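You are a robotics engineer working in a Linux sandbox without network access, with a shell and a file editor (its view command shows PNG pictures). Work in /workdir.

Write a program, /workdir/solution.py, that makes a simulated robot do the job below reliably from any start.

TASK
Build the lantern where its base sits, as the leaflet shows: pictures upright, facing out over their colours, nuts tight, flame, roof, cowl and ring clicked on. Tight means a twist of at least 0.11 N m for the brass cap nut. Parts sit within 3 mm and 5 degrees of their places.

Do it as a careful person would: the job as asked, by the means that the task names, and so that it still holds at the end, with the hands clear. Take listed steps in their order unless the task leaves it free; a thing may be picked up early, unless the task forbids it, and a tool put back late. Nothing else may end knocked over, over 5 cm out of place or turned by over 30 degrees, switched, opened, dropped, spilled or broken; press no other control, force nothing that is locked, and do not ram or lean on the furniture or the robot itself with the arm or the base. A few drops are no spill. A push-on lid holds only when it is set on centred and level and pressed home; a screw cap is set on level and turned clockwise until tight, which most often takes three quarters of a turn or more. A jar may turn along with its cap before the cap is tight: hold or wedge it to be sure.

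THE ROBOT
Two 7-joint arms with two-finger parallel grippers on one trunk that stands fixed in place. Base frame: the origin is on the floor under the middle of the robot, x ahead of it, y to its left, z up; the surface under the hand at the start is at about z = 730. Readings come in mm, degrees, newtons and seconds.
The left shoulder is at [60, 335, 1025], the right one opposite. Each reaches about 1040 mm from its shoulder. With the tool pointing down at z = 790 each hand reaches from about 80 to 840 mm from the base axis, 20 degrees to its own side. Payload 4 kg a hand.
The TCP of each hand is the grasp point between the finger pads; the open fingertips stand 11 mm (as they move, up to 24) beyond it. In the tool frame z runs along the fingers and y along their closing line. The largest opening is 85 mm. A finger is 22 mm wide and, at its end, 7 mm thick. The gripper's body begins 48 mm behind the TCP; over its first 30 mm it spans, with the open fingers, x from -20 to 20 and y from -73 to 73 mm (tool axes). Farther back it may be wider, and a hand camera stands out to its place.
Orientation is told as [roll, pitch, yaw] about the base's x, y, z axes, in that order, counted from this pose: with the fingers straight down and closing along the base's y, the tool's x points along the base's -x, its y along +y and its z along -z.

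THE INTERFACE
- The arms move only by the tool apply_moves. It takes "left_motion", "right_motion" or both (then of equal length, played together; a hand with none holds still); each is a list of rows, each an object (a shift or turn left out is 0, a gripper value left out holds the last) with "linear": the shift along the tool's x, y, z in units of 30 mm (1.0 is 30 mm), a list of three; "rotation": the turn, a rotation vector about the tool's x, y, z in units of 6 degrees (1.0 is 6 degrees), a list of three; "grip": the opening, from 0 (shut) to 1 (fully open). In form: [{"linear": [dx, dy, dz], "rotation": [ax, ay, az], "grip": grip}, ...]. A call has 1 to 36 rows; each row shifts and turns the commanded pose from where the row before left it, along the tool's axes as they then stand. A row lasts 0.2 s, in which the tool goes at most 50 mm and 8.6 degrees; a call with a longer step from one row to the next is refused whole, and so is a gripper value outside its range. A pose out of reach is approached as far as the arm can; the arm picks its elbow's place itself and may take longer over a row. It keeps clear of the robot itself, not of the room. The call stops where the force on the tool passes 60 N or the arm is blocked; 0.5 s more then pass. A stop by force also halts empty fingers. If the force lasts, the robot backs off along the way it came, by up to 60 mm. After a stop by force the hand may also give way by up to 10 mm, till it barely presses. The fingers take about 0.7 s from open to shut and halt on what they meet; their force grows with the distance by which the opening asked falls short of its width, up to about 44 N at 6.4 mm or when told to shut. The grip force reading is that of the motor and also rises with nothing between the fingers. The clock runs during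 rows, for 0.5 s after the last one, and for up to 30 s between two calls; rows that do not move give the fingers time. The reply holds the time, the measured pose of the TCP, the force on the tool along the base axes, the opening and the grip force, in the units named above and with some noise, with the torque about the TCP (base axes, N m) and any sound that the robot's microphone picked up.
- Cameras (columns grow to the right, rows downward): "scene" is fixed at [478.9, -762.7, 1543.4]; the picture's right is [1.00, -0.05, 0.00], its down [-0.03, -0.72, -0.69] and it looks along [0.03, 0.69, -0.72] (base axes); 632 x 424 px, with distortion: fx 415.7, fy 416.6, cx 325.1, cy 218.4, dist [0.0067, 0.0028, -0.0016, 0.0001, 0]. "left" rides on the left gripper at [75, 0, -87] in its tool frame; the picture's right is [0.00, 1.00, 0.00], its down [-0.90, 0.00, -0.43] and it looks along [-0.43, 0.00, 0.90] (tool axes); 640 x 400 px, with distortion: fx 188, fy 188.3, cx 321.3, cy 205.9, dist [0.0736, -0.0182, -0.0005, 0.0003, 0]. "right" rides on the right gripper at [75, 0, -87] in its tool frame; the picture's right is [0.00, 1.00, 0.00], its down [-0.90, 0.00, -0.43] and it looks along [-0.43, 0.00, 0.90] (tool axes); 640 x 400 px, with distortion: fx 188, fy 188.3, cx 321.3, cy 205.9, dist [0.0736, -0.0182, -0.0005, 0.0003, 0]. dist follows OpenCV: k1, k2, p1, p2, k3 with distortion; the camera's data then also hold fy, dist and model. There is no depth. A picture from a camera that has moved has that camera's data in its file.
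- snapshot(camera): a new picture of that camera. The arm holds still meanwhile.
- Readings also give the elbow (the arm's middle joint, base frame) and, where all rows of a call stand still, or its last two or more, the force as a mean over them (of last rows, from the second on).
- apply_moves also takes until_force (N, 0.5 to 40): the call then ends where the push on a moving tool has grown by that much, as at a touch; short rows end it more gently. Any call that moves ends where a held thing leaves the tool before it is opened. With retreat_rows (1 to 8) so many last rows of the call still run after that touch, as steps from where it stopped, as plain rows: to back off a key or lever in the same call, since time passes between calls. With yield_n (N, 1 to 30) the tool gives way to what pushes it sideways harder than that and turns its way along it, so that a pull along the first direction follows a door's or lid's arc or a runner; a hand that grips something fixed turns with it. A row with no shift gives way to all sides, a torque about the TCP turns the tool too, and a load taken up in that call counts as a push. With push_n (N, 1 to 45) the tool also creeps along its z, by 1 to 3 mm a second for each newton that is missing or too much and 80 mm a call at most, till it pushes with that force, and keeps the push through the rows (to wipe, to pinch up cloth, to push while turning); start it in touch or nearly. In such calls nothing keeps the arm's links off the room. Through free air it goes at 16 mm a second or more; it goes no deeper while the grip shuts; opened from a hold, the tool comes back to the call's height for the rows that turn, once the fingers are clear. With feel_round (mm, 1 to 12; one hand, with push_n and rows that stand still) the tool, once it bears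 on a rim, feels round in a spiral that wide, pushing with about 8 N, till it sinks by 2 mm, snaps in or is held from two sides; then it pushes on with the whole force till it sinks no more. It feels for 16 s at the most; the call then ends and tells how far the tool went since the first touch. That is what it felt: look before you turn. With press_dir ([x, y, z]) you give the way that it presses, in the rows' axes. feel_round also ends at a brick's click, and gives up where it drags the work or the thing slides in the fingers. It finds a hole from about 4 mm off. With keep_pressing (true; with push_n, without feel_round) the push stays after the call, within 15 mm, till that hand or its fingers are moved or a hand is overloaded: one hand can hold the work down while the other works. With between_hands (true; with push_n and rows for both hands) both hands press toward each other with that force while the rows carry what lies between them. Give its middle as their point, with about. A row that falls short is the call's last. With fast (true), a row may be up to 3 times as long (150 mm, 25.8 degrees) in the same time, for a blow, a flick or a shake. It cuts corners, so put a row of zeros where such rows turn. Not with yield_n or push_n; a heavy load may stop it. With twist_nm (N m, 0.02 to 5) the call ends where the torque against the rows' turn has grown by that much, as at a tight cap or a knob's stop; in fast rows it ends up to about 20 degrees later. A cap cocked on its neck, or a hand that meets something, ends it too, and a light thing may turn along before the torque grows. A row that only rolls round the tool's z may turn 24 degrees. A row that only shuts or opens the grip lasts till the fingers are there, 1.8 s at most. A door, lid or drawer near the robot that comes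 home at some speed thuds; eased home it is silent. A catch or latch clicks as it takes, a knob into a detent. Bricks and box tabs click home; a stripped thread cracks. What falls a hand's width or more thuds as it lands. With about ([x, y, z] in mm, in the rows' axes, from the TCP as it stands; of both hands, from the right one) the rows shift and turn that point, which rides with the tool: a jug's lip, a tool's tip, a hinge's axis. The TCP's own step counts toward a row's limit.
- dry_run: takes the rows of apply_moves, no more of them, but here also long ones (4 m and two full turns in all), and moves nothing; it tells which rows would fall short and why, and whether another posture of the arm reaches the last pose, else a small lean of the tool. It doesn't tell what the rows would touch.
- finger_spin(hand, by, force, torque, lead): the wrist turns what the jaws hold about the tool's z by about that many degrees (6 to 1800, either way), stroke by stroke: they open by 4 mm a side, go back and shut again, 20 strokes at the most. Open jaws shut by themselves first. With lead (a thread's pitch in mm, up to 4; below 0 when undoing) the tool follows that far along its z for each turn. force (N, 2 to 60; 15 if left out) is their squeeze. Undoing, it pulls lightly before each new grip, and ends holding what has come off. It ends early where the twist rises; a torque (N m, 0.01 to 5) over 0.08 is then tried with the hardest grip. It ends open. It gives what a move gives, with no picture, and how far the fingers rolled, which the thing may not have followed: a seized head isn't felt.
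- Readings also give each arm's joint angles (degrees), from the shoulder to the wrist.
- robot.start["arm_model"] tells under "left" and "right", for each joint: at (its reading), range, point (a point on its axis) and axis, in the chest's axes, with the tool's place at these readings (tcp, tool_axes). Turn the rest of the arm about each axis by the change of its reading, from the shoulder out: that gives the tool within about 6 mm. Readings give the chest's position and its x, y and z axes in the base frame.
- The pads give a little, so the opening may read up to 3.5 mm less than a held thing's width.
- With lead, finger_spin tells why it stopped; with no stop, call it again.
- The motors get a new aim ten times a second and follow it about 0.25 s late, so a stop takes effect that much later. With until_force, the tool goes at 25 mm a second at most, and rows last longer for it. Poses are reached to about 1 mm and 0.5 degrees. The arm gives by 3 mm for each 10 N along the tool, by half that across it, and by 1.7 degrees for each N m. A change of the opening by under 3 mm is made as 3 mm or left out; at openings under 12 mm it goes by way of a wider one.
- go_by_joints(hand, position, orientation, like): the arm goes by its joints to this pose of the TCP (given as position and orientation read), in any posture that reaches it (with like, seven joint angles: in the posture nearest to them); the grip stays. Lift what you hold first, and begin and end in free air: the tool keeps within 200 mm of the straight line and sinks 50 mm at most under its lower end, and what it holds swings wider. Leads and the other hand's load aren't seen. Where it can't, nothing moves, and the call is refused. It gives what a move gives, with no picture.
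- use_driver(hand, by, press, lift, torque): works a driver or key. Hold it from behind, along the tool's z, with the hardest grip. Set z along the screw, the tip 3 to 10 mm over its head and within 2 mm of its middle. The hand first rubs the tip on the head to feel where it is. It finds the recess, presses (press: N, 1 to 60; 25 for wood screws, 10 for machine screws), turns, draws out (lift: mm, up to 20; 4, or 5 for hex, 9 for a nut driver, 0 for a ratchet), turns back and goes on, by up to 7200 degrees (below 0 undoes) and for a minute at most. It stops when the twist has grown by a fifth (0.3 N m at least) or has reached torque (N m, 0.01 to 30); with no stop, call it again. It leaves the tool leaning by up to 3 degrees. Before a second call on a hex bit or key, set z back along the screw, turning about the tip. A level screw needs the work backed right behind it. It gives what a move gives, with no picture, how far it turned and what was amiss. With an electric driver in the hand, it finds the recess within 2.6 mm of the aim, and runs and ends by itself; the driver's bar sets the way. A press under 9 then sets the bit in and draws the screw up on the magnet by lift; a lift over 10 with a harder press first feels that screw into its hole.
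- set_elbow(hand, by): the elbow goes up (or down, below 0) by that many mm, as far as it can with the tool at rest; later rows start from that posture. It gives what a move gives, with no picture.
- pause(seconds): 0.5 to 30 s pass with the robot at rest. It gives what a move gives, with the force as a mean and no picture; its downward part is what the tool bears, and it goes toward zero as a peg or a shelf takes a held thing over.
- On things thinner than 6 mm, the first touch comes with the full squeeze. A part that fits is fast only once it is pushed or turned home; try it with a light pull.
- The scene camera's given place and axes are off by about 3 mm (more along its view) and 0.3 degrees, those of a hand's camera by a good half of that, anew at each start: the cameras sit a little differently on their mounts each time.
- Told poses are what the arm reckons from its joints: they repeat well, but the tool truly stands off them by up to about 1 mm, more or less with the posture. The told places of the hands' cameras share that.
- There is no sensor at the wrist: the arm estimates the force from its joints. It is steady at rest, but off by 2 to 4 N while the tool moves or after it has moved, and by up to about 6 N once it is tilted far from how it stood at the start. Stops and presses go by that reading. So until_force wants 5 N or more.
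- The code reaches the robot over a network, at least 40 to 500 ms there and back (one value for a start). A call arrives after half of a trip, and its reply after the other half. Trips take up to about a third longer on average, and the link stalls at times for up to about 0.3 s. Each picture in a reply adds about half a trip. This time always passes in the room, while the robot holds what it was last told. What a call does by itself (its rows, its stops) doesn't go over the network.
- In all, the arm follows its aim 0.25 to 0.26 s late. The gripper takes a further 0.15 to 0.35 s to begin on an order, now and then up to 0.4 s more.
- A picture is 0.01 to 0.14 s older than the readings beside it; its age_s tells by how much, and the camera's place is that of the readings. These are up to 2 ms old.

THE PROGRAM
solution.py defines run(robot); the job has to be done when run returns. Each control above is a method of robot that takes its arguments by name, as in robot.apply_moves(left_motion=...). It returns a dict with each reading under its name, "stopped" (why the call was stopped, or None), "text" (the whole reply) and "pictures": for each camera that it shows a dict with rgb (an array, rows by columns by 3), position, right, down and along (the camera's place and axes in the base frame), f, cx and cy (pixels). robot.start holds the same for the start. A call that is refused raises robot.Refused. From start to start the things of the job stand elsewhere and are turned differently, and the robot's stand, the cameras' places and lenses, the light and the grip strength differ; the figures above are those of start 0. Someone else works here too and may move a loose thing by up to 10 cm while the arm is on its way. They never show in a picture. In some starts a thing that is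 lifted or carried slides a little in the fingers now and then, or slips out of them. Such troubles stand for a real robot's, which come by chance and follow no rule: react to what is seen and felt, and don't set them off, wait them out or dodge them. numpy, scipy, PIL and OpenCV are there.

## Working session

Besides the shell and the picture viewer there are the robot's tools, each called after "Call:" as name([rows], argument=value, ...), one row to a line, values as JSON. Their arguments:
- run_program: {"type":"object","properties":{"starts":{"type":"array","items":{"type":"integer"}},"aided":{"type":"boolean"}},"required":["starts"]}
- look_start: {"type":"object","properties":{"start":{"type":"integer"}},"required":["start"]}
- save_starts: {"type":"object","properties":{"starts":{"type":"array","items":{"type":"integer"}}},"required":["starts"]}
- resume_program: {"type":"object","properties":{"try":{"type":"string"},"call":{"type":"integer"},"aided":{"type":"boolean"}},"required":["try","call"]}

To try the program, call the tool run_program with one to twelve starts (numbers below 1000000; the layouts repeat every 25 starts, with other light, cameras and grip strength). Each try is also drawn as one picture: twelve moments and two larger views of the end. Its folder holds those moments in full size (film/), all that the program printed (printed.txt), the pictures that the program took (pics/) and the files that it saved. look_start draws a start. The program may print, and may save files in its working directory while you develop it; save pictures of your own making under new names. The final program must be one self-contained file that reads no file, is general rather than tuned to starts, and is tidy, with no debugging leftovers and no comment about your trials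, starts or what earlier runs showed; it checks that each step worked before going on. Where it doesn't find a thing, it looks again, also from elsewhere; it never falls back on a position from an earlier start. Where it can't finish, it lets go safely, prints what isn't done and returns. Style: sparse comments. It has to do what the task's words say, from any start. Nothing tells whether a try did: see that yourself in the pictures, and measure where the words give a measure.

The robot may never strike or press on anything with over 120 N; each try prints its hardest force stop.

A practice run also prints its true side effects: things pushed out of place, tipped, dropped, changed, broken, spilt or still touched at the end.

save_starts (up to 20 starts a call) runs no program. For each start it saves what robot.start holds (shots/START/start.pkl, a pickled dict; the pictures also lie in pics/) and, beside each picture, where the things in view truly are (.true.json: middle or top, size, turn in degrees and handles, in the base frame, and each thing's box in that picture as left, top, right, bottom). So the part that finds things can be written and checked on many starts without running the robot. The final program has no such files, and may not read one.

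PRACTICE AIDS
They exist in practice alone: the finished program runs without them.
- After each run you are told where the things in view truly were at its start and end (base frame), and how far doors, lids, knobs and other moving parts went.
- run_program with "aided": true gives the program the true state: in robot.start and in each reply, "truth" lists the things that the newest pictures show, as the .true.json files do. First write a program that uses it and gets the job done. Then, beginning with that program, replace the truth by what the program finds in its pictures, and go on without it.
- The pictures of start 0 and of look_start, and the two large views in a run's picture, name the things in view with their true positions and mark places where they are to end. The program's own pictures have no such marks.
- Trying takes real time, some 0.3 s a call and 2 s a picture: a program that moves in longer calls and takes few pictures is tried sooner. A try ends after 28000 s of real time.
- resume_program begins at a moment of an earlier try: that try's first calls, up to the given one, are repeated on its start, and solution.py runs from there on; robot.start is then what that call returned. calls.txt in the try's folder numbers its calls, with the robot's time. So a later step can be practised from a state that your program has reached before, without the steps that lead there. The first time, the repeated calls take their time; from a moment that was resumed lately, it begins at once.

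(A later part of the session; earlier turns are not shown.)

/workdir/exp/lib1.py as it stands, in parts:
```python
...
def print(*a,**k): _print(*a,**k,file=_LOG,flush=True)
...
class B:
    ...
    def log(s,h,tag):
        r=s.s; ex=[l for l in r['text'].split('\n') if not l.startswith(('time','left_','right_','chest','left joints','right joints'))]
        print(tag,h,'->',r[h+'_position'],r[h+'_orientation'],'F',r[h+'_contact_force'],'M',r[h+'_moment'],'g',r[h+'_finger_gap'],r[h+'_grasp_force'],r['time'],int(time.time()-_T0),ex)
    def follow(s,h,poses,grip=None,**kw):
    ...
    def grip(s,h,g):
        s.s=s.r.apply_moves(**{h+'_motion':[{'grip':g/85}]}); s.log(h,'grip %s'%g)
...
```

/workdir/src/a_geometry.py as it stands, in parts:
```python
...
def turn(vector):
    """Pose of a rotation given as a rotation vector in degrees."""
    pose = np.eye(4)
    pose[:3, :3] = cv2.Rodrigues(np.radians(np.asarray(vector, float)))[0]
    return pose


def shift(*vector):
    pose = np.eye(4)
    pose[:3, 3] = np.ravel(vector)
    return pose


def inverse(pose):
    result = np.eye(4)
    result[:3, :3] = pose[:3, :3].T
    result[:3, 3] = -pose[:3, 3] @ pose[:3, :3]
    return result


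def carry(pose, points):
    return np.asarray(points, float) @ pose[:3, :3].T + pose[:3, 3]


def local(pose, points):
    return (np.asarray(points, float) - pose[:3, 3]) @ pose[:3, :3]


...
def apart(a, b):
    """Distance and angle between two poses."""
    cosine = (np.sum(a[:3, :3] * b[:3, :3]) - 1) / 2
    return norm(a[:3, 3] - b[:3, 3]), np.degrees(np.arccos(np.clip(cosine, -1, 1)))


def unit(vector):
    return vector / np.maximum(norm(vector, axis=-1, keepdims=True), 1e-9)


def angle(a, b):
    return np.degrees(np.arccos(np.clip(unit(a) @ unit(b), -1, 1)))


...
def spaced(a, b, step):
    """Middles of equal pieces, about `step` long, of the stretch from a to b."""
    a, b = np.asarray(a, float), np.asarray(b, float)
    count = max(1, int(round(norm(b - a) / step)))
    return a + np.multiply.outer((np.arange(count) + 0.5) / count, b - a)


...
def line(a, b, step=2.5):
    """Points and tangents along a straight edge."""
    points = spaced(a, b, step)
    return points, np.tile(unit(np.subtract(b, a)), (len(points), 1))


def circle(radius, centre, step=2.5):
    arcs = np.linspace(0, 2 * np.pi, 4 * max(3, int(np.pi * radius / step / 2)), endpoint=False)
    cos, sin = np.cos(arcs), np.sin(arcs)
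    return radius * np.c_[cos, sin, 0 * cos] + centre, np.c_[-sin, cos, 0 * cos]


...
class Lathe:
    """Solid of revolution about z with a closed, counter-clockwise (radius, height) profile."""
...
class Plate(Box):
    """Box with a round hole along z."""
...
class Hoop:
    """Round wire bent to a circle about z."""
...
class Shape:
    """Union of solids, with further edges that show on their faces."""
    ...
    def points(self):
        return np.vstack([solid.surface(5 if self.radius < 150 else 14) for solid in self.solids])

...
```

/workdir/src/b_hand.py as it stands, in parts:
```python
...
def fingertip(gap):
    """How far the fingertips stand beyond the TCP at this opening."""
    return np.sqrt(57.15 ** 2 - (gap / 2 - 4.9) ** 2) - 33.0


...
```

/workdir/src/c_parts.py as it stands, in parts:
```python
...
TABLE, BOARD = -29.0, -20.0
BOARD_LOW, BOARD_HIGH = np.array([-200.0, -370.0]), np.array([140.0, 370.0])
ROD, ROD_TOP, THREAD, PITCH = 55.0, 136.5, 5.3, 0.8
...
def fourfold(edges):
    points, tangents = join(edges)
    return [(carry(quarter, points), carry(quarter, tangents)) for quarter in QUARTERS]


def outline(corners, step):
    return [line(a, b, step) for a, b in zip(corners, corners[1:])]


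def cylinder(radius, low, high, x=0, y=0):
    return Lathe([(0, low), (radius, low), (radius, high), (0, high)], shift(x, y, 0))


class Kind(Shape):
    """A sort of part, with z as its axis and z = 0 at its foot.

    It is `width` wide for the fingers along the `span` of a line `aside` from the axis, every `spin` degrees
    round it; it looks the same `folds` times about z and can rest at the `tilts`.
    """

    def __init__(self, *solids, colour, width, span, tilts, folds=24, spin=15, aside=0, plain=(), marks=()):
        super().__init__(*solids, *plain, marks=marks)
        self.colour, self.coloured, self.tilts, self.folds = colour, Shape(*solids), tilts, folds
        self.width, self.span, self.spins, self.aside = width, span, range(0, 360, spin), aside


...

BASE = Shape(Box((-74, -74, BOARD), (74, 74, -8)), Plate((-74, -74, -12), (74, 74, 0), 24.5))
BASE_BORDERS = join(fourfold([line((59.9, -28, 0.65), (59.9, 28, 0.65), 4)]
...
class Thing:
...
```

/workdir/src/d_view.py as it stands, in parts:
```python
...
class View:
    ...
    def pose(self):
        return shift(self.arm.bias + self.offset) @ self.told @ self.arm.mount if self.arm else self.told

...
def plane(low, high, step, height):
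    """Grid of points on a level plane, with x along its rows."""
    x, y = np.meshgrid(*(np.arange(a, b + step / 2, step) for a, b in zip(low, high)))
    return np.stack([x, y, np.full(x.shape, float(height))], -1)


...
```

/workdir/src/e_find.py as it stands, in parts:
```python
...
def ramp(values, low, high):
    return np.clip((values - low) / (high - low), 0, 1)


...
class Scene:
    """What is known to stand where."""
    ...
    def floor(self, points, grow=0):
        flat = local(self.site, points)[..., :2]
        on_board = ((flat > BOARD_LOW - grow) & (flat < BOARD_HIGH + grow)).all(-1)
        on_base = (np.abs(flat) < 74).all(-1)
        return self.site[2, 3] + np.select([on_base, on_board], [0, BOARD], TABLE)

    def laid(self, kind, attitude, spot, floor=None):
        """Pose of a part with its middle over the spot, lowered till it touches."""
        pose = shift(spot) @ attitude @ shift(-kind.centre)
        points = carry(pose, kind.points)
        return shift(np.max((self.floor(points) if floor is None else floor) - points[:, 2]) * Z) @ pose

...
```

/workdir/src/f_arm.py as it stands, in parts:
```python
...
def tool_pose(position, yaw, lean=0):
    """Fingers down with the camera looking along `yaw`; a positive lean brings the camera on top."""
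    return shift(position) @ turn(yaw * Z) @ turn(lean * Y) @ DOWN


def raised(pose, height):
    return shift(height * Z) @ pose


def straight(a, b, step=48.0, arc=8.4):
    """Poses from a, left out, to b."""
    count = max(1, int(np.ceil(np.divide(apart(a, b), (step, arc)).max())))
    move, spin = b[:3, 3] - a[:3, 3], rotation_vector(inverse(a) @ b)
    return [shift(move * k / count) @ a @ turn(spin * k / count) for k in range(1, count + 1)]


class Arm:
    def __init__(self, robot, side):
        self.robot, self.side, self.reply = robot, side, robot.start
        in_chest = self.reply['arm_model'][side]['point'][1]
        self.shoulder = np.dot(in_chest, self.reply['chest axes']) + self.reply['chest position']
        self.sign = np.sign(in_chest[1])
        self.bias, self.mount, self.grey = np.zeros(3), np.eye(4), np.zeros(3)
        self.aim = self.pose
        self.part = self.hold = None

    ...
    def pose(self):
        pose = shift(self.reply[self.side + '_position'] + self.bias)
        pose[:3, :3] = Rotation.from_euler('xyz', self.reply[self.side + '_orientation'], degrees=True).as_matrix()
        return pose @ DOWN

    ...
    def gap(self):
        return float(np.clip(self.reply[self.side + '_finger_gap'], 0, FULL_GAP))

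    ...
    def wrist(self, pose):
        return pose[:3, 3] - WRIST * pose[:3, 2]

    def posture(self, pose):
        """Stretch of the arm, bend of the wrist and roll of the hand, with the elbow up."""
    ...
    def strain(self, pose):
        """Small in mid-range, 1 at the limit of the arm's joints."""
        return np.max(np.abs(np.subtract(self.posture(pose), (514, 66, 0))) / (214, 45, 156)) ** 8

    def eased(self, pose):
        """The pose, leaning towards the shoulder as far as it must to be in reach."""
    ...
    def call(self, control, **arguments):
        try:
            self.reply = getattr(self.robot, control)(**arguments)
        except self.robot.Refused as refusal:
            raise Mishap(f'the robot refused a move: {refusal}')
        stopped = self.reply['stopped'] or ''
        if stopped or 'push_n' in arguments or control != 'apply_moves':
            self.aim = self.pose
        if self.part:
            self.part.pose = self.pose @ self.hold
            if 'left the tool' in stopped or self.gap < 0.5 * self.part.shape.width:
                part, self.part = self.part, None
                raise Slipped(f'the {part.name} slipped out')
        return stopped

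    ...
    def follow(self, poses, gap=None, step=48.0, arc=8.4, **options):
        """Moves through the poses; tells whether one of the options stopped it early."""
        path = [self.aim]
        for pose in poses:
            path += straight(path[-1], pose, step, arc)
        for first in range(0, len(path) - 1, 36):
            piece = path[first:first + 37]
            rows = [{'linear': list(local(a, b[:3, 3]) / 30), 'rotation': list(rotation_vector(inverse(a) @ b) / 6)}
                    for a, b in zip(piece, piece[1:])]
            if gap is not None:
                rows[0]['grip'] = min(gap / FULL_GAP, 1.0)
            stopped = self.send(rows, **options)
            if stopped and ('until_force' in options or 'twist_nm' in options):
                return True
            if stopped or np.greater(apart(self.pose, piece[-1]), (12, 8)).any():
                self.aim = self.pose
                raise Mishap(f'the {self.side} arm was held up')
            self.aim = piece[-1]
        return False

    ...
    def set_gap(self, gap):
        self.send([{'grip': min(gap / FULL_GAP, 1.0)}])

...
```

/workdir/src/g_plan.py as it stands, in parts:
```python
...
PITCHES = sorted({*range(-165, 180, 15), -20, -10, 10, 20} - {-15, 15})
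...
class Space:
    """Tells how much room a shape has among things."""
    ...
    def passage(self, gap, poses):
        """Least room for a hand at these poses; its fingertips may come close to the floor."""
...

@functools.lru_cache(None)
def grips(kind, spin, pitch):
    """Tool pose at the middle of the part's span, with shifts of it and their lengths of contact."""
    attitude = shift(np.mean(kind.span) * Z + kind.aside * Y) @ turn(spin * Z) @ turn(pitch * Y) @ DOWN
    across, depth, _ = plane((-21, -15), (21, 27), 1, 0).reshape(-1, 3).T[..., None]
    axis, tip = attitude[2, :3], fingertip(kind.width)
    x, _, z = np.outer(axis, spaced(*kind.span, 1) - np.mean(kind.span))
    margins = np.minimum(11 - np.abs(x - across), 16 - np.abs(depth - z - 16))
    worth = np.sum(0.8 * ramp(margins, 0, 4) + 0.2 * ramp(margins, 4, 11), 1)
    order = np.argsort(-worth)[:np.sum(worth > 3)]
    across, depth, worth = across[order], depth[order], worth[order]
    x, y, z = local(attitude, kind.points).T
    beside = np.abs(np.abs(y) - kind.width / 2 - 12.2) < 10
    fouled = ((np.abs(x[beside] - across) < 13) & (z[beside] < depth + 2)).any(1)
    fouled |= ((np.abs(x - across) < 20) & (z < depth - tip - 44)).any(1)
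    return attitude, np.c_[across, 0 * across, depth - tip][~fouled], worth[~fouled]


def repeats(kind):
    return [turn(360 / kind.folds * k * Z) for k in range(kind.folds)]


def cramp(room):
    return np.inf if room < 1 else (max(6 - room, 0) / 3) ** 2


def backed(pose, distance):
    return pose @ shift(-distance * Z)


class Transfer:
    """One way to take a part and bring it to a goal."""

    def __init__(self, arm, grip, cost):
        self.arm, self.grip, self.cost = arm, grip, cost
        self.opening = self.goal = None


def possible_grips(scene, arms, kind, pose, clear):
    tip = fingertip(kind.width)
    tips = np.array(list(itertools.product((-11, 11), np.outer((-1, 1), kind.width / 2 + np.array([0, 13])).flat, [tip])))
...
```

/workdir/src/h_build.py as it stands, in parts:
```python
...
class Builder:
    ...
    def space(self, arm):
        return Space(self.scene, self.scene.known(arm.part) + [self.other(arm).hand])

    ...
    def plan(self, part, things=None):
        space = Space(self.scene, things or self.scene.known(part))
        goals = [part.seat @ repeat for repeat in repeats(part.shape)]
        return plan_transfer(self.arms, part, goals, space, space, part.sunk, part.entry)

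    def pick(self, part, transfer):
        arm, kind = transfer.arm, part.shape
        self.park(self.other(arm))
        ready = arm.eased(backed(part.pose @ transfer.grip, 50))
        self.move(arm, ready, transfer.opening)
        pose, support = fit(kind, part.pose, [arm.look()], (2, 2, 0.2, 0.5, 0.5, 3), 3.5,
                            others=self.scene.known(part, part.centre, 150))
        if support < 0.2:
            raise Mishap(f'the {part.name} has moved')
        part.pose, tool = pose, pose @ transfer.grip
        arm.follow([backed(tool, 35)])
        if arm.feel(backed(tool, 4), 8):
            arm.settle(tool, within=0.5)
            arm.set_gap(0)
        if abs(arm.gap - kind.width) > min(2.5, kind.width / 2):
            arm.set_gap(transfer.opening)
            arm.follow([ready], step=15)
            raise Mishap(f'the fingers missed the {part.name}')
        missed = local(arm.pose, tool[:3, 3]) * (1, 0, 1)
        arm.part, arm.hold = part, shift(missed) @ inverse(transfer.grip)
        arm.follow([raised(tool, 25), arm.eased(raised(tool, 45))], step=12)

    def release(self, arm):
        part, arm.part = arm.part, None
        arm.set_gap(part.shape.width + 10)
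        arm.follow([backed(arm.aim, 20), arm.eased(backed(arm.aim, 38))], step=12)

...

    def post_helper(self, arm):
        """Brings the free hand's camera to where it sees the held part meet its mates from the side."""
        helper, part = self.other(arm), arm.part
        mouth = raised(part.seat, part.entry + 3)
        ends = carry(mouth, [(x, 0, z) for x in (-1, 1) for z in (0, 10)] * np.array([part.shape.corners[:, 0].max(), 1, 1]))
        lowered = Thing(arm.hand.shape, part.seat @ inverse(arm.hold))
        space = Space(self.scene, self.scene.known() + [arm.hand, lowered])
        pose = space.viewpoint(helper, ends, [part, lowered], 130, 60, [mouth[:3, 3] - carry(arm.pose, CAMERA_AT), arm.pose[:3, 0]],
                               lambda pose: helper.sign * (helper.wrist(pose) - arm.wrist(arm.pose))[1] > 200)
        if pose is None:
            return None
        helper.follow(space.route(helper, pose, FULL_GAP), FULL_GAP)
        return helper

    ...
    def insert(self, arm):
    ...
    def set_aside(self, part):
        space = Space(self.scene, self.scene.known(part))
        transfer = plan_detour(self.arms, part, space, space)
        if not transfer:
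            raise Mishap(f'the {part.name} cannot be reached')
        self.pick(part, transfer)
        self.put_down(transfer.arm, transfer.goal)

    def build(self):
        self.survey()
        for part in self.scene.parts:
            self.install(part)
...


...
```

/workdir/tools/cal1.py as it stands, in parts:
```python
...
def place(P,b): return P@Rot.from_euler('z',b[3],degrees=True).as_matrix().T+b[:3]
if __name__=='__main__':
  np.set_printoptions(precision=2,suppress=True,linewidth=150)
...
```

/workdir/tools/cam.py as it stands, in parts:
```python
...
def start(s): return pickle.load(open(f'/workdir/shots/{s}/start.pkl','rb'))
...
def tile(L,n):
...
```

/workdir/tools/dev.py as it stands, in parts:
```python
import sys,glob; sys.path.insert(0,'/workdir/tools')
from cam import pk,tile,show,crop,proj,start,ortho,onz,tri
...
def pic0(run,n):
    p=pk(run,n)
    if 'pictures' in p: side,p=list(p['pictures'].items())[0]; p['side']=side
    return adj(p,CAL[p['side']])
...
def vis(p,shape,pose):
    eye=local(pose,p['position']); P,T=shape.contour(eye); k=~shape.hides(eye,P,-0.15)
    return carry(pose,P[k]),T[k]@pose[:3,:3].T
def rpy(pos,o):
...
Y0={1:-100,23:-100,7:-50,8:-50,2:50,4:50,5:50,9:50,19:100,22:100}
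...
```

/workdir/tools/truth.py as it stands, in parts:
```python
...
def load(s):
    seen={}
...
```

```bash
cd /workdir && cat > tools/fake.py <<'E'
"""Kinematic dry run of the whole builder with perception replaced by stored poses."""
import sys,time; sys.path.insert(0,'/workdir/tools')
import dev
from dev import *
cv2.setNumThreads(1)
class Robot:
    class Refused(Exception): pass
    def __init__(s,n):
        s.start=start(n); s.T={h:rpy(s.start[h+'_position'],s.start[h+'_orientation']) for h in('left','right')}; s.g={'left':85,'right':85}; s.t=0; s.n=0; s.pics=0; s.width=0; s.twists=0
    def reply(s,stopped=None,text=''):
        r={'stopped':stopped,'text':text,'time':s.t}; s.n+=1; s.t+=0.3
        for h,T in s.T.items():
            r[h+'_position']=list(T[:3,3]); r[h+'_orientation']=list(Rotation.from_matrix((T@DOWN)[:3,:3]).as_euler('xyz',degrees=True)); r[h+'_finger_gap']=s.g[h]
            r[h+'_contact_force']=[0,0,0]; r[h+'_moment']=[0,0,0]; r[h+'_grasp_force']=0; r[h+'_joint angles']=[0]*7; r[h+'_elbow']=[0,0,1400]
        return r
    def apply_moves(s,**k):
        for h in s.T:
            for row in k.get(h+'_motion',[]):
                l=np.array(row.get('linear',[0,0,0]))*30; a=np.array(row.get('rotation',[0,0,0]))*6; f=3 if k.get('fast') else 1
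                assert norm(l)<=50*f and norm(a)<=8.6*f,(l,a)
                s.T[h]=s.T[h]@shift(l)@turn(a); s.t+=max(0.2,norm(l)/25*('until_force' in k))
                if 'grip' in row: s.g[h]=max(row['grip']*85,s.width); s.t+=0.5
                arm=[a for a in s.b.arms if a.side==h][0]
                if arm.strain(s.T[h])>3: print('   strain',h,np.round(arm.posture(s.T[h])))
        s.t+=0.5
        if 'twist_nm' in k:
            s.twists+=1
            if s.twists%10>7: return s.reply('twist')
        return s.reply(text='heard: click' if 'push_n' in k else '')
    def go_by_joints(s,hand,position,orientation,like): s.T[hand]=rpy(position,orientation); s.t+=8; return s.reply()
    def pause(s,seconds): s.t+=seconds; return s.reply()
    def finger_spin(s,hand,**k): s.t+=10; s.g[hand]=28; return s.reply('the twist at the wrist rose to the torque asked for')
    def snapshot(s,camera):
        p=dict(s.start['pictures'][camera]); T=s.T[camera]; s.pics+=1
        p['position']=carry(T,CAMERA_AT); R=T[:3,:3]; p['right']=R@Y; p['down']=R@[-.9026,0,-.4305]; p['along']=R@[-.4305,0,.9026]
        r=s.reply(); r['pictures']={camera:p}; return r
def go(n,only=None):
    poses=pickle.load(open(f'/workdir/tools/found{n}.pkl','rb')); site=shift(660,-25+Y0.get(n,0),759)
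    r=Robot(n); b=r.b=Builder(r)
    dev.find_base=lambda *a: site
    dev.calibrate=lambda *a:(np.eye(4),site,0.8)
    dev.fit=lambda shape,pose,*a,**k:(pose,0.8)
    def disc(self,parts,views):
        for p in parts:
            p.pose=poses[self.parts.index(p)]
            if p.pose is None: p.pose=self.laid(p.shape,turn(p.shape.tilts[1]*X),carry(site,(-150,-450,0)))
    def sp(self,views):
        for p,rack in zip([p for p in self.parts if p.mark],[RACKS[i] for i in np.random.RandomState(n).permutation(4)]): p.pose=site@rack
    Scene.discover=disc; Scene.sort_panels=sp; Scene.recognise=lambda self,part,*a,**k:(0.8,part.pose); Scene.anchor=lambda *a:None
    def wrap(name):
        f=getattr(Builder,name)
        def g(*a,**k):
            t0=time.time()
            if name=='pick':
                part,t=a[:2]; r.width=part.shape.width; T=part.pose@t.grip; E=t.goal@t.grip
                print('%5.0fs %-12s at %s tilt %3.0f | %-5s cost %.1f open %d lean %2.0f->%2.0f post %s -> %s grip %s%s'%(r.t,part.name,np.round(part.centre),angle(part.pose[:3,2],Z),t.arm.side,t.cost,t.opening,angle(T[:3,2],-Z),angle(E[:3,2],-Z),np.round(t.arm.posture(T)),np.round(t.arm.posture(E)),np.round(t.grip[:3,3]),'' if apart(t.goal,part.seat)[0]<1 else ' DETOUR %s'%np.round(t.goal[:3,3])),flush=True)
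            out=f(b,*a,**k)
            if time.time()-t0>8: print('      slow',name,int(time.time()-t0))
            if name=='post_helper' and out is None: print('      no helper')
            if name=='inspect' and len(out)<3: print('      few views',len(out))
            return out
        setattr(b,name,g)
    for nm in 'pick','plan','post_helper','inspect','move': wrap(nm)
    t0=time.time()
    try: b.build()
    except Mishap as m: print('STOP',m)
    print('start',n,'sim',int(r.t),'calls',r.n,'pics',r.pics,'cpu',int(time.time()-t0))
if __name__=='__main__':
    for n in map(int,sys.argv[1:]): go(n)
E
sleep 100; cat /tmp/d1.txt /tmp/d2.txt; OMP_NUM_THREADS=1 timeout 450 python tools/fake.py 8
```

```text
9 37 [0. 0.] cap nut(2mm -88/88) ring 96
10 33 [ 0. -1.] ring 95
12 37 [ 0. -1.] MISSING leaf panel cap nut(1mm -87/87) ring 95
19 31 [0. 1.] ring 101
22 34 [0. 1.] MISSING leaf panel MISSING ring
23 36 [0. 0.] ring 95
   92s candle cup   at [ 606. -280.  751.] tilt   0 | right cost 1.4 open 66 lean  0-> 0 post [553.  46.  -7.] -> [660.  65.  -8.] grip [ 0.  0. 30.]
      no helper
  131s candle body  at [ 630. -477.  749.] tilt  89 | right cost 2.4 open 56 lean 44->45 post [703.  96. 133.] -> [512.  58.  36.] grip [ 0.  7. 28.] DETOUR [ 560. -265.  739.]
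  170s candle body  at [ 560. -265.  758.] tilt   0 | right cost 1.0 open 56 lean  0-> 0 post [513.  42. -33.] -> [662.  67. -38.] grip [ 0.  0. 43.]
      no helper
  213s battery      at [ 686. -564.  755.] tilt   1 | right cost 2.1 open 44 lean  1-> 0 post [672.  68. 113.] -> [665.  70. 112.] grip [-0.  1. 62.]
  266s flame top    at [ 575. -342.  758.] tilt  90 | right cost 3.3 open 56 lean 30->60 post [603.  72.  38.] -> [649.  93. 144.] grip [ 0. 13. 22.] DETOUR [ 570. -265.  739.]
  300s flame top    at [ 570. -265.  762.] tilt   0 | right cost 0.8 open 56 lean  0-> 0 post [521.  41.  12.] -> [665.  70.   7.] grip [ 0.  0. 25.]
  332s post         at [760.  80. 802.] tilt   0 | right cost 2.2 open 38 lean 30->30 post [692.  53. -47.] -> [552.  27. -42.] grip [ -4.   0. 120.]
  374s post         at [760. 140. 802.] tilt   0 | left  cost 1.5 open 38 lean 30->30 post [585.  29.  36.] -> [621.  41.  53.] grip [ -4.   0. 120.]
  417s post         at [760. 200. 802.] tilt   0 | left  cost 1.7 open 38 lean 20->20 post [620.  44.  17.] -> [666.  63. -64.] grip [ -3.   0. 120.]
  461s post         at [760. 260. 802.] tilt   0 | left  cost 1.0 open 38 lean 20->20 post [609.  42.  10.] -> [580.  44.  50.] grip [ -3.   0. 120.]
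  506s flower panel at [665. 115. 797.] tilt   0 | left  cost 1.4 open 21 lean 20->20 post [698.  88. 121.] -> [621.  49.  44.] grip [ -3.   0. 109.]
  549s wave panel   at [560. 230. 797.] tilt   0 | left  cost 0.5 open 21 lean  0-> 0 post [528.  52. -78.] -> [579.  58. -67.] grip [  0.   0. 109.] DETOUR [530.  25. 739.]
  591s wave panel   at [530.  25. 796.] tilt   0 | right cost 3.1 open 21 lean 20->20 post [687.  92.  35.] -> [689.  74. -98.] grip [  3.  -0. 109.]
  634s sun panel    at [560. 115. 797.] tilt   0 | right cost 2.0 open 21 lean  0-> 0 post [ 688.   77. -132.] -> [655.  72. -19.] grip [  0.   0. 109.]
  674s leaf panel   at [665. 230. 797.] tilt   0 | left  cost 0.9 open 21 lean 20->20 post [616.  64.  79.] -> [637.  59. 110.] grip [  3.  -0. 109.]
  717s top frame    at [ 715. -360.  755.] tilt   0 | right cost 1.8 open 45 lean  0-> 0 post [666.  65.   7.] -> [661.  75. -19.] grip [ -0. -54.  14.]
  777s cap nut      at [ 526. -200.  749.] tilt   0 | right cost 1.9 open 38 lean 10->10 post [481.  36. -96.] -> [671.  69. -19.] grip [ 2. -3. 26.]
  940s cap nut      at [480. -15. 750.] tilt   0 | right cost 2.2 open 38 lean 20->20 post [475.  29. -95.] -> [662.  59. -34.] grip [ 0. -0. 26.]
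 1085s cap nut      at [ 449. -118.  746.] tilt  25 | right cost 2.0 open 38 lean 14->20 post [442.  33. -29.] -> [640.  79. -65.] grip [ 4.  2. 25.]
 1262s cap nut      at [490. 114. 749.] tilt   0 | left  cost 1.9 open 38 lean 10->10 post [491.  40.  69.] -> [667.  76. 101.] grip [-1. -2. 27.]
 1440s roof         at [ 740. -225.  773.] tilt   0 | right cost 0.8 open 56 lean 10->10 post [642.  53.   7.] -> [641.  66.   8.] grip [-1. -0. 62.]
 1488s cowl         at [ 465. -259.  754.] tilt   0 | right cost 3.1 open 68 lean  0-> 0 post [417.  28. 122.] -> [700.  90. 127.] grip [-1.  1. 22.]
 1543s ring         at [ 523. -348.  746.] tilt  96 | right cost 0.9 open 35 lean  6-> 5 post [482.  42.  11.] -> [494.  43.  10.] grip [ 0. 18.  7.] DETOUR [ 513. -350.  749.]
 1578s ring         at [ 540. -345.  746.] tilt  95 | right cost 0.9 open 35 lean  5-> 5 post [494.  43.  10.] -> [494.  43.  10.] grip [ 0. 18.  7.] DETOUR [ 513. -350.  749.]
 1614s ring         at [ 540. -345.  746.] tilt  95 | right cost 0.9 open 35 lean  5-> 5 post [494.  43.  10.] -> [494.  43.  10.] grip [ 0. 18.  7.] DETOUR [ 513. -350.  749.]
 1649s ring         at [ 540. -345.  746.] tilt  95 | right cost 0.9 open 35 lean  5-> 5 post [494.  43.  10.] -> [494.  43.  10.] grip [ 0. 18.  7.] DETOUR [ 513. -350.  749.]
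 1685s ring         at [ 540. -345.  746.] tilt  95 | right cost 0.9 open 35 lean  5-> 5 post [494.  43.  10.] -> [494.  43.  10.] grip [ 0. 18.  7.] DETOUR [ 513. -350.  749.]
 1721s ring         at [ 540. -345.  746.] tilt  95 | right cost 0.9 open 35 lean  5-> 5 post [494.  43.  10.] -> [494.  43.  10.] grip [ 0. 18.  7.] DETOUR [ 513. -350.  749.]
STOP the ring could not be fitted
start 8 sim 1741 calls 838 pics 137 cpu 38
```

```bash
cd /workdir && cat > /tmp/t1.py <<'E'
import sys; sys.path.insert(0,'/workdir/tools')
from fake import *
r=Robot(8); print(r.start['arm_model']['left']['range'])
for y0 in(-100,-50,0,50,100):
  site=shift(660,-25+y0,759); b=Builder(r); sc=b.scene=Scene(site)
  P=sc.parts
  for p in P[:8]: p.pose=p.seat
  for i in range(8,12):
    for k in range(4):
        others=[j for j in range(4) if j!=k]
        things=sc.jig+[Thing(p.shape,p.seat) for p in P[:i]]+[Thing(PANEL,site@RACKS[j]) for j in others][:3 if i<11 else 0]
        P[i].pose=site@RACKS[k]; t=b.plan(P[i],things)
        if t is None: print(y0,P[i].name,k,'NONE')
        elif t.cost>3: T=P[i].pose@t.grip; E=t.goal@t.grip; print(y0,P[i].name,k,t.arm.side,round(t.cost,1),round(angle(T[:3,2],-Z)),np.round(t.arm.posture(T)),np.round(t.arm.posture(E)))
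  if y0==-100:
    i=9;k=1;a=b.arms[0]; sp=Space(sc,sc.jig+[Thing(p.shape,p.seat) for p in P[:i]]+[Thing(PANEL,site@RACKS[j]) for j in range(4) if j!=k])
    for spin in 0,180:
      for pitch in(-45,-40,-35,-30,30,35,40,45):
        at,sh,w=grips(PANEL,spin,pitch); g=at@shift(sh[0]); T=site@RACKS[k]@g; E=P[i].seat@g
        print(spin,pitch,g[:3,3],np.round(a.posture(T)),np.round(a.posture(E)),np.round(a.posture(raised(E,133))),round(sp.passage(21,[T]),1),round(sp.passage(13,[E]),1))
E
python /tmp/t1.py
```

```text
[[-175.0, 175.0], [-126.0, 126.0], [-175.0, 175.0], [2.0, 145.0], [-175.0, 175.0], [-117.0, 117.0], [-175.0, 175.0]]
-100 wave panel 0 NONE
-100 wave panel 1 NONE
-100 wave panel 2 NONE
-100 wave panel 3 NONE
-100 sun panel 1 left 3.3 30 [508.  52.  63.] [ 687.   57. -119.]
-100 sun panel 2 left 3.3 30 [622.  60. -97.] [687.  57.  61.]
-100 sun panel 3 left 3.3 30 [ 612.   63. -107.] [687.  57.  61.]
0 -45 [ -7.11   0.   108.11] [630.  89. -42.] [699.  65.  92.] [722.  79. 106.] -12.6 -4.0
0 -40 [ -6.46   0.   108.7 ] [620.  84. -43.] [708.  67.  99.] [735.  88. 115.] -3.9 1.4
0 -35 [ -4.04   0.   106.77] [608.  79. -45.] [718.  71. 105.] [747.  92. 119.] 3.1 5.8
0 -30 [ -4.02   0.   107.97] [598.  75. -47.] [730.  78. 112.] [761.  94. 120.] 14.6 10.3
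0 30 [  4.02   0.   107.97] [ 508.   52. -117.] [908. 116. 126.] [934. 124. 122.] 25 10.3
0 35 [  4.62   0.   107.59] [ 506.   54. -124.] [923. 119. 126.] [946. 126. 121.] 25 6.4
0 40 [  6.46   0.   108.7 ] [ 506.   57. -130.] [938. 121. 125.] [958. 128. 120.] 25 1.4
0 45 [  8.52   0.   109.52] [ 507.   61. -135.] [952. 124. 124.] [970. 130. 118.] 25 -3.1
180 -45 [  7.11  -0.   108.11] [507.  61.  45.] [951. 124. -56.] [969. 130. -62.] 25 -4.0
180 -40 [  6.46  -0.   108.7 ] [506.  57.  50.] [938. 121. -55.] [958. 128. -60.] 25 1.4
180 -35 [  4.04  -0.   106.77] [506.  54.  56.] [922. 119. -54.] [945. 126. -59.] 25 5.8
180 -30 [  4.02  -0.   107.97] [508.  52.  63.] [908. 116. -54.] [934. 124. -58.] 25 10.3
180 30 [ -4.02   0.   107.97] [598.  75. 133.] [730.  78. -68.] [761.  94. -60.] 25 10.3
180 35 [ -4.62   0.   107.59] [608.  80. 135.] [718.  71. -75.] [747.  92. -61.] 25 6.4
180 40 [ -6.46   0.   108.7 ] [620.  84. 137.] [708.  67. -81.] [735.  88. -65.] 18.5 1.4
180 45 [ -8.52   0.   109.52] [631.  89. 138.] [698.  65. -88.] [722.  79. -74.] 10.5 -3.1
-50 wave panel 0 NONE
-50 wave panel 1 NONE
-50 wave panel 2 NONE
-50 wave panel 3 NONE
```

```bash
cd /workdir && ls -la runs/011_start0/pics | head -12; grep snapshot runs/011_start0/calls.txt | tail -5; df -h . | tail -1; du -sh runs; grep -E "SPIN|TRUTH" runs/011_start0/log.txt | cut -c1-420
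```

```text
total 2004
drwxr-xr-x 2 agent agent   4096 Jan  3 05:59 .
drwxr-xr-x 4 agent agent   4096 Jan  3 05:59 ..
-rw-r--r-- 1 agent agent    275 Jan  1  1970 258_right.json
-rw-r--r-- 1 agent agent 275596 Jan  1  1970 258_right.png
-rw-r--r-- 1 agent agent    276 Jan  1  1970 266_right.json
-rw-r--r-- 1 agent agent 277951 Jan  1  1970 266_right.png
-rw-r--r-- 1 agent agent    279 Jan  1  1970 272_right.json
-rw-r--r-- 1 agent agent 281499 Jan  1  1970 272_right.png
-rw-r--r-- 1 agent agent    274 Jan  1  1970 283_left.json
-rw-r--r-- 1 agent agent 383128 Jan  1  1970 283_left.png
-rw-r--r-- 1 agent agent    274 Jan  1  1970 290_left.json
223 456.2 s snapshot
229 471.0 s snapshot
239 488.8 s snapshot
246 497.4 s snapshot
254 694.7 s snapshot
/dev/vda        252G  1.9G   80G   3% /
408M	runs
   TRUTH [([660.0, -25.0, 887.0], -90.0, 3)]
   TRUTH [([661.0, -25.0, 873.0], -91.0, 9)]
   TRUTH [([821.0, 60.0, 740.0], -74.0, 88), ([515.0, 256.0, 749.0], -169.0, 0), ([604.0, 30.0, 905.0], 22.0, 0)]
SPIN left -> [606.4, 30.8, 918.4] [-0.7, -0.3, 0.0] F [0.5, -0.9, -0.8] M [-0.03, 0.05, 0.04] g 30.0 0.1 548.1 626 ['fingers rolled: 720.0', 'strokes: 5']
   TRUTH [([821.0, 60.0, 740.0], -74.0, 88), ([515.0, 256.0, 749.0], -169.0, 0), ([606.0, 30.0, 899.0], 26.0, 0)]
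SPIN left -> [606.3, 31.8, 917.7] [-1.6, 0.0, -0.1] F [0.0, -0.9, -0.8] M [0.03, 0.09, -0.06] g 30.8 0.0 605.6 731 ['fingers rolled: 720.0', 'strokes: 5']
   TRUTH [([821.0, 60.0, 740.0], -74.0, 88), ([515.0, 256.0, 749.0], -169.0, 0), ([606.0, 31.0, 897.0], 23.0, 0)]
SPIN left -> [605.6, 31.7, 916.6] [-1.1, 0.4, -0.4] F [1.0, 0.0, -1.3] M [-0.11, 0.11, -0.11] g 29.6 0.1 664.1 841 ['fingers rolled: 720.0', 'strokes: 5']
   TRUTH [([821.0, 60.0, 740.0], -74.0, 88), ([515.0, 256.0, 749.0], -169.0, 0), ([606.0, 31.0, 896.0], 22.0, 0)]
SPIN left -> [605.6, 31.2, 916.2] [-0.5, 1.0, 26.2] F [-0.4, -1.2, -1.9] M [0.01, 0.08, 0.02] g 29.6 0.0 691.8 893 ['fingers rolled: 175.0', 'strokes: 3', 'stopped: the twist at the wrist rose to the torque asked for']
   TRUTH [([821.0, 60.0, 740.0], -74.0, 88), ([515.0, 256.0, 749.0], -169.0, 0), ([606.0, 31.0, 895.0], -177.0, 0)]
   TRUTH [([821.0, 60.0, 740.0], -74.0, 88), ([515.0, 256.0, 749.0], -169.0, 0), ([606.0, 31.0, 895.0], -177.0, 0)]
```

```bash
cd /workdir && cat > tools/ed.py <<'E'
def sub(f,*pairs):
    f='/workdir/'+f; s=open(f).read()
    for a,b in zip(pairs[::2],pairs[1::2]):
        assert s.count(a)==1,(s.count(a),a)
        s=s.replace(a,b)
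    open(f,'w').write(s)
def between(f,a,b,new):
    "replace from the start of a up to the start of b (None: end of file)"
    f='/workdir/'+f; s=open(f).read(); assert s.count(a)==1,(s.count(a),a)
    i=s.index(a); j=len(s) if b is None else s.index(b,i+1)
    open(f,'w').write(s[:i]+new+s[j:])
E
cat > /tmp/e.py <<'E'
import sys; sys.path.insert(0,'/workdir/tools')
from ed import *
between('src/c_parts.py','class Kind(Shape):','BASE = Shape(','''class Pinch:
    """Where the fingers find a part `width` wide: along the `span` of each stance's z, every `spin` degrees."""

    def __init__(self, width, span, spin=15, stances=(np.eye(4),)):
        self.width, self.span, self.stances = width, span, stances
        self.spins = [turn(degrees * Z) for degrees in range(0, 360, spin)]


class Kind(Shape):
    """A sort of part with its foot at z = 0. It looks the same `folds` times about z and can rest at the `tilts`."""

    def __init__(self, *solids, colour, pinch, tilts, folds=24, pinch_lying=None, plain=(), marks=()):
        super().__init__(*solids, *plain, marks=marks)
        self.colour, self.coloured, self.tilts, self.folds = colour, Shape(*solids), tilts, folds
        self.pinch, self.pinch_lying, self.width = pinch, pinch_lying or pinch, pinch.width
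        self.repeats = [turn(360 / folds * k * Z) for k in range(folds)]


CUP = Kind(Lathe([(0, 0), (24, 0), (24, 23), (19.5, 23), (19.5, 4), (0, 4)]),
           colour='brass', pinch=Pinch(48, (0, 23)), tilts=(0, 90, 180))
BODY = Kind(Lathe([(0, 0), (19, 0), (19, 40), (13.3, 40), (13.3, 4), (0, 4)]),
            colour='cream', pinch=Pinch(38, (0, 40)), tilts=(0, 90, 180))
BATTERY = Kind(cylinder(13, 0, 34.5), plain=[cylinder(13, 34.5, 48.5), cylinder(4, 48, 50)],
               colour='blue', pinch=Pinch(26, (0, 48.5)), tilts=(0, 90))
FLAME = Kind(Lathe([(13.3, 0), (19, 0), (19, 23), (0, 23), (0, 17), (13.3, 17)]),
             plain=[Lathe([(0, 22), (3.2, 22), (3.2, 26), (5.7, 32), (0.6, 47), (0, 47)], smooth=(2, 3, 4))],
             colour='cream', pinch=Pinch(38, (0, 23)), tilts=(0, 90, 128))
POST = Kind(Box((-10, -10, 0), (10, 10, 126)),
            marks=[circle(3.1, 126 * Z)] + fourfold(
                outline([(10, 2.3, 126), (6, 2.3, 126), (6, -2.3, 126), (10, -2.3, 126)], 2)
                + [line((10, y, 0), (10, y, 126), 6) for y in (-2.3, 2.3)]),
            colour='wood', pinch=Pinch(20, (100, 126), 90), tilts=(0, 90), folds=4)
PANEL = Kind(Box((-48, -1.5, 0), (48, 1.5, 116)), colour='cream', tilts=(0,), folds=1,
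             pinch=Pinch(3, (86, 116), 180, [shift(x * X) for x in (0, -10, 10, -20, 20)]))
FRAME = Kind(Plate((-68, -68, 0), (68, 68, 8), 42), marks=fourfold([circle(3.5, (ROD, ROD, 8))]),
             colour='teal', pinch=Pinch(27, (0, 8), 90, [shift(y * Y) for y in (-54.5, 54.5)]), tilts=(0,), folds=4)
NUT = Kind(Lathe([(2.7, 0), (10.4, 0), (10.4, 12.7), (8.3, 16.3), (4.5, 18.7), (0, 19.5), (0, 11), (2.7, 11)],
                 smooth=(3, 4)),
           colour='brass', pinch=Pinch(20.8, (0, 12.7)), tilts=(0, 90, 180))
ROOF = Kind(Lathe([(0, 0), (41.5, 0), (41.5, 7.5), (52, 7.5), (52, 10), (19, 39.5), (19, 61), (12, 61), (12, 68.5),
                   (0, 68.5)]),
            colour='copper', pinch=Pinch(38, (40, 61)), tilts=(0, 123))
COWL = Kind(Lathe([(12.3, 0), (25, 0), (25, 10), (19.4, 15.5), (9, 19.5), (0, 20), (0, 8), (12.3, 8)], smooth=(3, 4)),
            plain=[cylinder(3.2, 19, 28)], colour='teal', pinch=Pinch(50, (0, 10)), tilts=(0, 141))
RING = Kind(Lathe([(3.4, 0), (8.5, 0), (8.5, 17), (0, 17), (0, 9), (3.4, 9)]),
            Hoop(18.5, 2.3, shift(35 * Z) @ turn(90 * X)), colour='brass', tilts=(0, 95), folds=2,
            pinch=Pinch(17, (0, 17), 180), pinch_lying=Pinch(41.6, (31, 39), 180, [turn(90 * Z)]))

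''')
between('src/g_plan.py','@functools.lru_cache(None)\ndef grips',None,'''@functools.lru_cache(None)
def grips(kind, pinch, stance, pitch):
    """Tool poses on the part that leave the fingers free to shut, the longest line of contact first."""
    attitude = pinch.stances[stance] @ tool_pose(np.mean(pinch.span) * Z, 0, pitch)
    across, depth, _ = plane((-21, -15), (21, 27), 1, 0).reshape(-1, 3).T[..., None]
    tip = fingertip(pinch.width)
    x, _, z = np.outer(attitude[2, :3], spaced(*pinch.span, 1) - np.mean(pinch.span))
    margins = np.minimum(11 - np.abs(x - across), 16 - np.abs(depth - z - 16))
    worth = np.sum(0.8 * ramp(margins, 0, 4) + 0.2 * ramp(margins, 4, 11), 1)
    order = np.argsort(-worth)[:np.sum(worth > 3)]
    across, depth, worth = across[order], depth[order], worth[order]
    x, y, z = local(attitude, kind.points).T
    beside = np.abs(np.abs(y) - pinch.width / 2 - 12.2) < 10
    fouled = ((np.abs(x[beside] - across) < 13) & (z[beside] < depth + 2)).any(1)
    fouled |= ((np.abs(x - across) < 20) & (z < depth - tip - 44)).any(1)
    poses = np.tile(attitude, (len(worth), 1, 1))
    poses[:, :3, 3] = carry(attitude, np.c_[across, 0 * across, depth - tip])
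    return poses[~fouled], worth[~fouled]


def cramp(room):
    return np.inf if room < 1 else (max(6 - room, 0) / 3) ** 2


def backed(pose, distance):
    return pose @ shift(-distance * Z)


def effort(arm, tool, lift):
    """Cost of working at a tool pose and leaving it, endless where the arm cannot."""
    strain = max(arm.strain(pose) for pose in (tool, backed(tool, 25), raised(tool, lift)))
    crossing = max(-arm.sign * arm.wrist(tool)[1], 0)
    return strain + (angle(tool[:3, 2], -Z) / 60) ** 2 + 3 * tool[2, 1] ** 2 + crossing / 150 if strain < 1 else np.inf


class Transfer:
    """One way to take a part and bring it to a goal."""

    def __init__(self, arm, grip, width, cost):
        self.arm, self.grip, self.width, self.cost = arm, grip, width, cost
        self.opening = self.goal = None


def possible_grips(scene, arms, part, clear):
    pinch = part.shape.pinch if part.pose[2, 2] > 0.7 else part.shape.pinch_lying
    sides = np.outer((-1, 1), pinch.width / 2 + np.array([0, 13])).flat
    tips = np.array(list(itertools.product((-11, 11), sides, [fingertip(pinch.width)], [1]))).T
    for spin, stance, pitch in itertools.product(pinch.spins, range(len(pinch.stances)), PITCHES):
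        rough = backed(part.pose @ spin @ pinch.stances[stance] @ tool_pose(np.mean(pinch.span) * Z, 0, pitch), 15)
        able = [arm for arm in arms if abs(rough[2, 1]) < 0.55 and rough[2, 2] < -0.4 and arm.strain(rough) < 2]
        if able:
            poses, worth = grips(part.shape, pinch, stance, pitch)
            on_part = np.swapaxes(spin @ poses @ tips, 1, 2)[..., :3]
            corners = carry(part.pose, on_part)
            room = np.minimum(corners[..., 2] - scene.floor(corners, 2), clear(on_part, rough[:3, 2] @ part.pose[:3, :3]))
            for index, arm in itertools.product(np.flatnonzero(room.min(1) > 1.4)[:1], able):
                grip = spin @ poses[index]
                lever = norm(pinch.stances[stance][:2, 3])
                yield Transfer(arm, grip, pinch.width, 12 / worth[index] + lever / 25 + effort(arm, part.pose @ grip, 25))


def plan_transfer(arms, part, goals, space, sunk=0, entry=0):
    """The easiest transfer of the part to one of the goals, lowered by `entry` to end `sunk` deep; or None."""
    def clear_at_goal(points, approach):
        if goals[0][2, 2] > 0.9:
            return points[..., 2] - sunk
        return part.shape.width / 2 - points[..., :2] @ unit(approach[:2])

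    best, goals = None, np.array(goals)
    for transfer in sorted(possible_grips(space.scene, arms, part, clear_at_goal), key=lambda option: option.cost):
        arm, tool, bound = transfer.arm, part.pose @ transfer.grip, best.cost if best else 12
        if transfer.cost >= bound:
            break
        ends = goals @ transfer.grip
        level = np.flatnonzero((ends[:, 2, 2] < 0.3) & (np.abs(ends[:, 2, 1]) < 0.14))
        options = sorted((effort(arm, ends[k], entry + 15) + abs(arm.posture(ends[k])[2] - arm.posture(tool)[2]) / 500, k)
                         for k in level)
        if not options or transfer.cost + options[0][0] >= bound:
            continue
        way = [tool] + [arm.eased(pose) for d in (15, 30, 50) for pose in (backed(tool, d), raised(tool, d))]
        cramped, transfer.opening = min((cramp(space.passage(transfer.width + spare, way)) + cost, transfer.width + spare)
                                        for spare, cost in [(18, 0), (9, 0.5)])
        transfer.cost, taking = bound, transfer.cost + cramped
        for cost, k in options:
            if taking + cost < transfer.cost:
                way = [backed(ends[k], d) for d in (0, 15, 35)] + [raised(ends[k], d) for d in np.arange(10, entry + 30, 15)]
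                cost += taking + cramp(space.passage(transfer.width + 10, way)) / 4
                if cost < transfer.cost:
                    transfer.cost, transfer.goal, best = cost, goals[k], transfer
    return best


def free_spots(space, near):
    """A few open places on the board, the handiest first."""
    grid = carry(space.scene.site, plane(BOARD_LOW + 50, (20, BOARD_HIGH[1] - 50), 10, BOARD).reshape(-1, 3))
    room = cKDTree(space.points[:, :2]).query(grid[:, :2])[0]
    spots = []
    for index in np.argsort(norm(grid - near, axis=1) / 15 - np.minimum(room, 75)):
        if len(spots) < 3 and room[index] > 40 and all(norm(grid[index] - spot) > 70 for spot in spots):
            spots.append(grid[index])
    return spots


def plan_detour(arms, part, space):
    """A transfer to an open place: upright if that can be had, or else lying crosswise, which is easy to stand up."""
    kind, spots = part.shape, free_spots(space, part.centre)
    upright = [turn(yaw * Z) for yaw in range(0, 360, 20)]
    crosswise = [turn(yaw * Z) @ turn(tilt * X) @ repeat for yaw in (-25, 0, 25, 155, 180, 205)
                 for tilt in kind.tilts[1:2] for repeat in kind.repeats]
    for attitudes in filter(None, (upright, crosswise)):
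        goals = [space.scene.laid(kind, attitude, spot) for spot in spots for attitude in attitudes]
        transfer = plan_transfer(arms, part, goals, space)
        if transfer:
            return transfer
    return None
''')
sub('src/f_arm.py',"self.gap < 0.5 * self.part.shape.width","self.gap < 0.5 * self.width","self.part = self.hold = None","self.part = self.hold = self.width = None")
sub('src/h_build.py',"for repeat in repeats(part.shape)]","for repeat in part.shape.repeats]","goals, space, space, part.sunk","goals, space, part.sunk",
"abs(arm.gap - kind.width) > min(2.5, kind.width / 2)","abs(arm.gap - transfer.width) > min(2.5, transfer.width / 2)",
"arm.part, arm.hold = part, shift(missed) @ inverse(transfer.grip)","arm.part, arm.hold, arm.width = part, shift(missed) @ inverse(transfer.grip), transfer.width",
"arm.set_gap(part.shape.width + 10)","arm.set_gap(arm.width + 10)","part, arm.part = arm.part, None","arm.part = None",
"plan_detour(self.arms, part, space, space)","plan_detour(self.arms, part, space)")
sub('tools/fake.py','r.width=part.shape.width','r.width=t.width')
E
python /tmp/e.py; sed -i '/if y0==-100:/,$d' /tmp/t1.py; python /tmp/t1.py; grep -h -B1 -A1 "grip 0" runs/008_start0/log.txt runs/009_start0/log.txt | grep "grip 0" | cut -c1-200 | tail -20
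```

```text
[[-175.0, 175.0], [-126.0, 126.0], [-175.0, 175.0], [2.0, 145.0], [-175.0, 175.0], [-117.0, 117.0], [-175.0, 175.0]]
-100 wave panel 0 right 4.1 20 [717.  98.  46.] [681.  73. -94.]
-100 wave panel 1 NONE
-100 wave panel 2 NONE
-100 wave panel 3 NONE
-100 sun panel 1 left 3.3 30 [508.  52.  63.] [ 687.   57. -119.]
-100 sun panel 3 left 3.3 30 [ 612.   63. -107.] [687.  57.  61.]
-50 wave panel 0 left 4.5 45 [660.  95. 137.] [689.  65. -92.]
-50 wave panel 1 left 3.9 45 [591.  81. 138.] [689.  65. -92.]
-50 wave panel 2 NONE
-50 wave panel 3 left 3.7 45 [683.  92. 124.] [689.  65. -92.]
grip 0 left -> [752.1, 130.3, 864.8] [0.0, 30.0, -179.9] F [-1.1, 0.4, -0.1] g 20.0 44.5 239.8 []
grip 0 left -> [752.4, 190.0, 864.4] [0.1, 29.6, -179.9] F [-0.6, 0.4, -1.0] g 20.0 43.7 274.3 []
grip 0 left -> [752.0, 249.9, 864.7] [-0.4, 30.1, -179.9] F [0.2, 0.2, -1.7] g 20.0 43.6 304.7 []
grip 0 left -> [752.2, 309.8, 865.5] [-0.3, 30.1, 179.9] F [0.6, -0.1, -0.7] g 20.0 43.4 341.4 []
grip 0 left -> [664.1, 156.7, 856.9] [0.4, 32.2, -89.5] F [-1.1, 0.0, -1.4] g 2.8 38.4 379.3 []
grip 0 left -> [560.2, 272.1, 856.0] [0.0, 32.0, -90.2] F [-1.0, 0.4, -1.3] g 2.8 38.6 413.4 []
grip 0 left -> [559.8, 173.3, 856.3] [0.0, 31.9, 89.8] F [1.6, 0.2, -0.6] g 2.8 39.0 448.4 []
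grip 0 left -> [664.6, 288.5, 856.9] [0.2, 32.2, 90.1] F [1.5, -0.6, -0.9] g 2.8 38.4 485.0 []
grip 0 right -> [611.9, -445.8, 753.2] [0.1, 55.3, -90.1] F [-2.7, 0.5, -2.5] g 25.2 43.6 91.8 10 []
grip 0 right -> [569.5, -280.2, 799.9] [0.1, 0.0, 179.6] F [-0.6, 1.1, 0.2] g 25.2 44.1 125.4 44 []
grip 0 right -> [503.1, -314.4, 766.9] [0.3, 59.9, -56.4] F [-1.7, -0.3, -0.8] g 38.0 43.4 157.9 77 []
grip 0 right -> [569.7, -280.0, 766.2] [-0.1, 0.1, -179.8] F [-1.1, 0.3, -1.5] g 0.0 26.0 193.2 108 []
grip 0 left -> [751.4, 129.5, 864.9] [-0.3, 29.8, -179.9] F [1.1, 0.6, -1.1] g 20.0 43.7 250.2 209 []
grip 0 left -> [752.2, 190.7, 864.6] [0.1, 30.3, -179.9] F [0.5, 0.9, -1.7] g 20.0 43.8 326.5 331 []
grip 0 left -> [752.1, 249.9, 864.6] [0.1, 30.2, -179.5] F [-0.1, 0.3, -1.8] g 20.0 44.2 367.6 396 []
grip 0 left -> [751.8, 310.0, 865.2] [-0.1, 30.2, 179.9] F [0.4, 0.3, -1.3] g 20.0 43.9 406.4 440 []
grip 0 left -> [665.3, 157.7, 854.9] [0.1, 31.9, -90.0] F [-0.6, 1.3, -0.9] g 2.8 38.9 451.0 506 []
grip 0 left -> [559.9, 272.7, 854.8] [-0.2, 31.8, -90.4] F [-1.1, 0.8, -0.7] g 2.8 38.8 504.5 592 []
grip 0 left -> [559.5, 172.3, 855.3] [-0.2, 32.2, 89.8] F [1.8, -0.1, -1.2] g 2.8 38.4 544.6 642 []
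grip 0 left -> [665.1, 287.3, 854.6] [0.1, 32.1, 90.1] F [1.4, 0.1, -0.9] g 2.8 38.5 594.3 738 []
```

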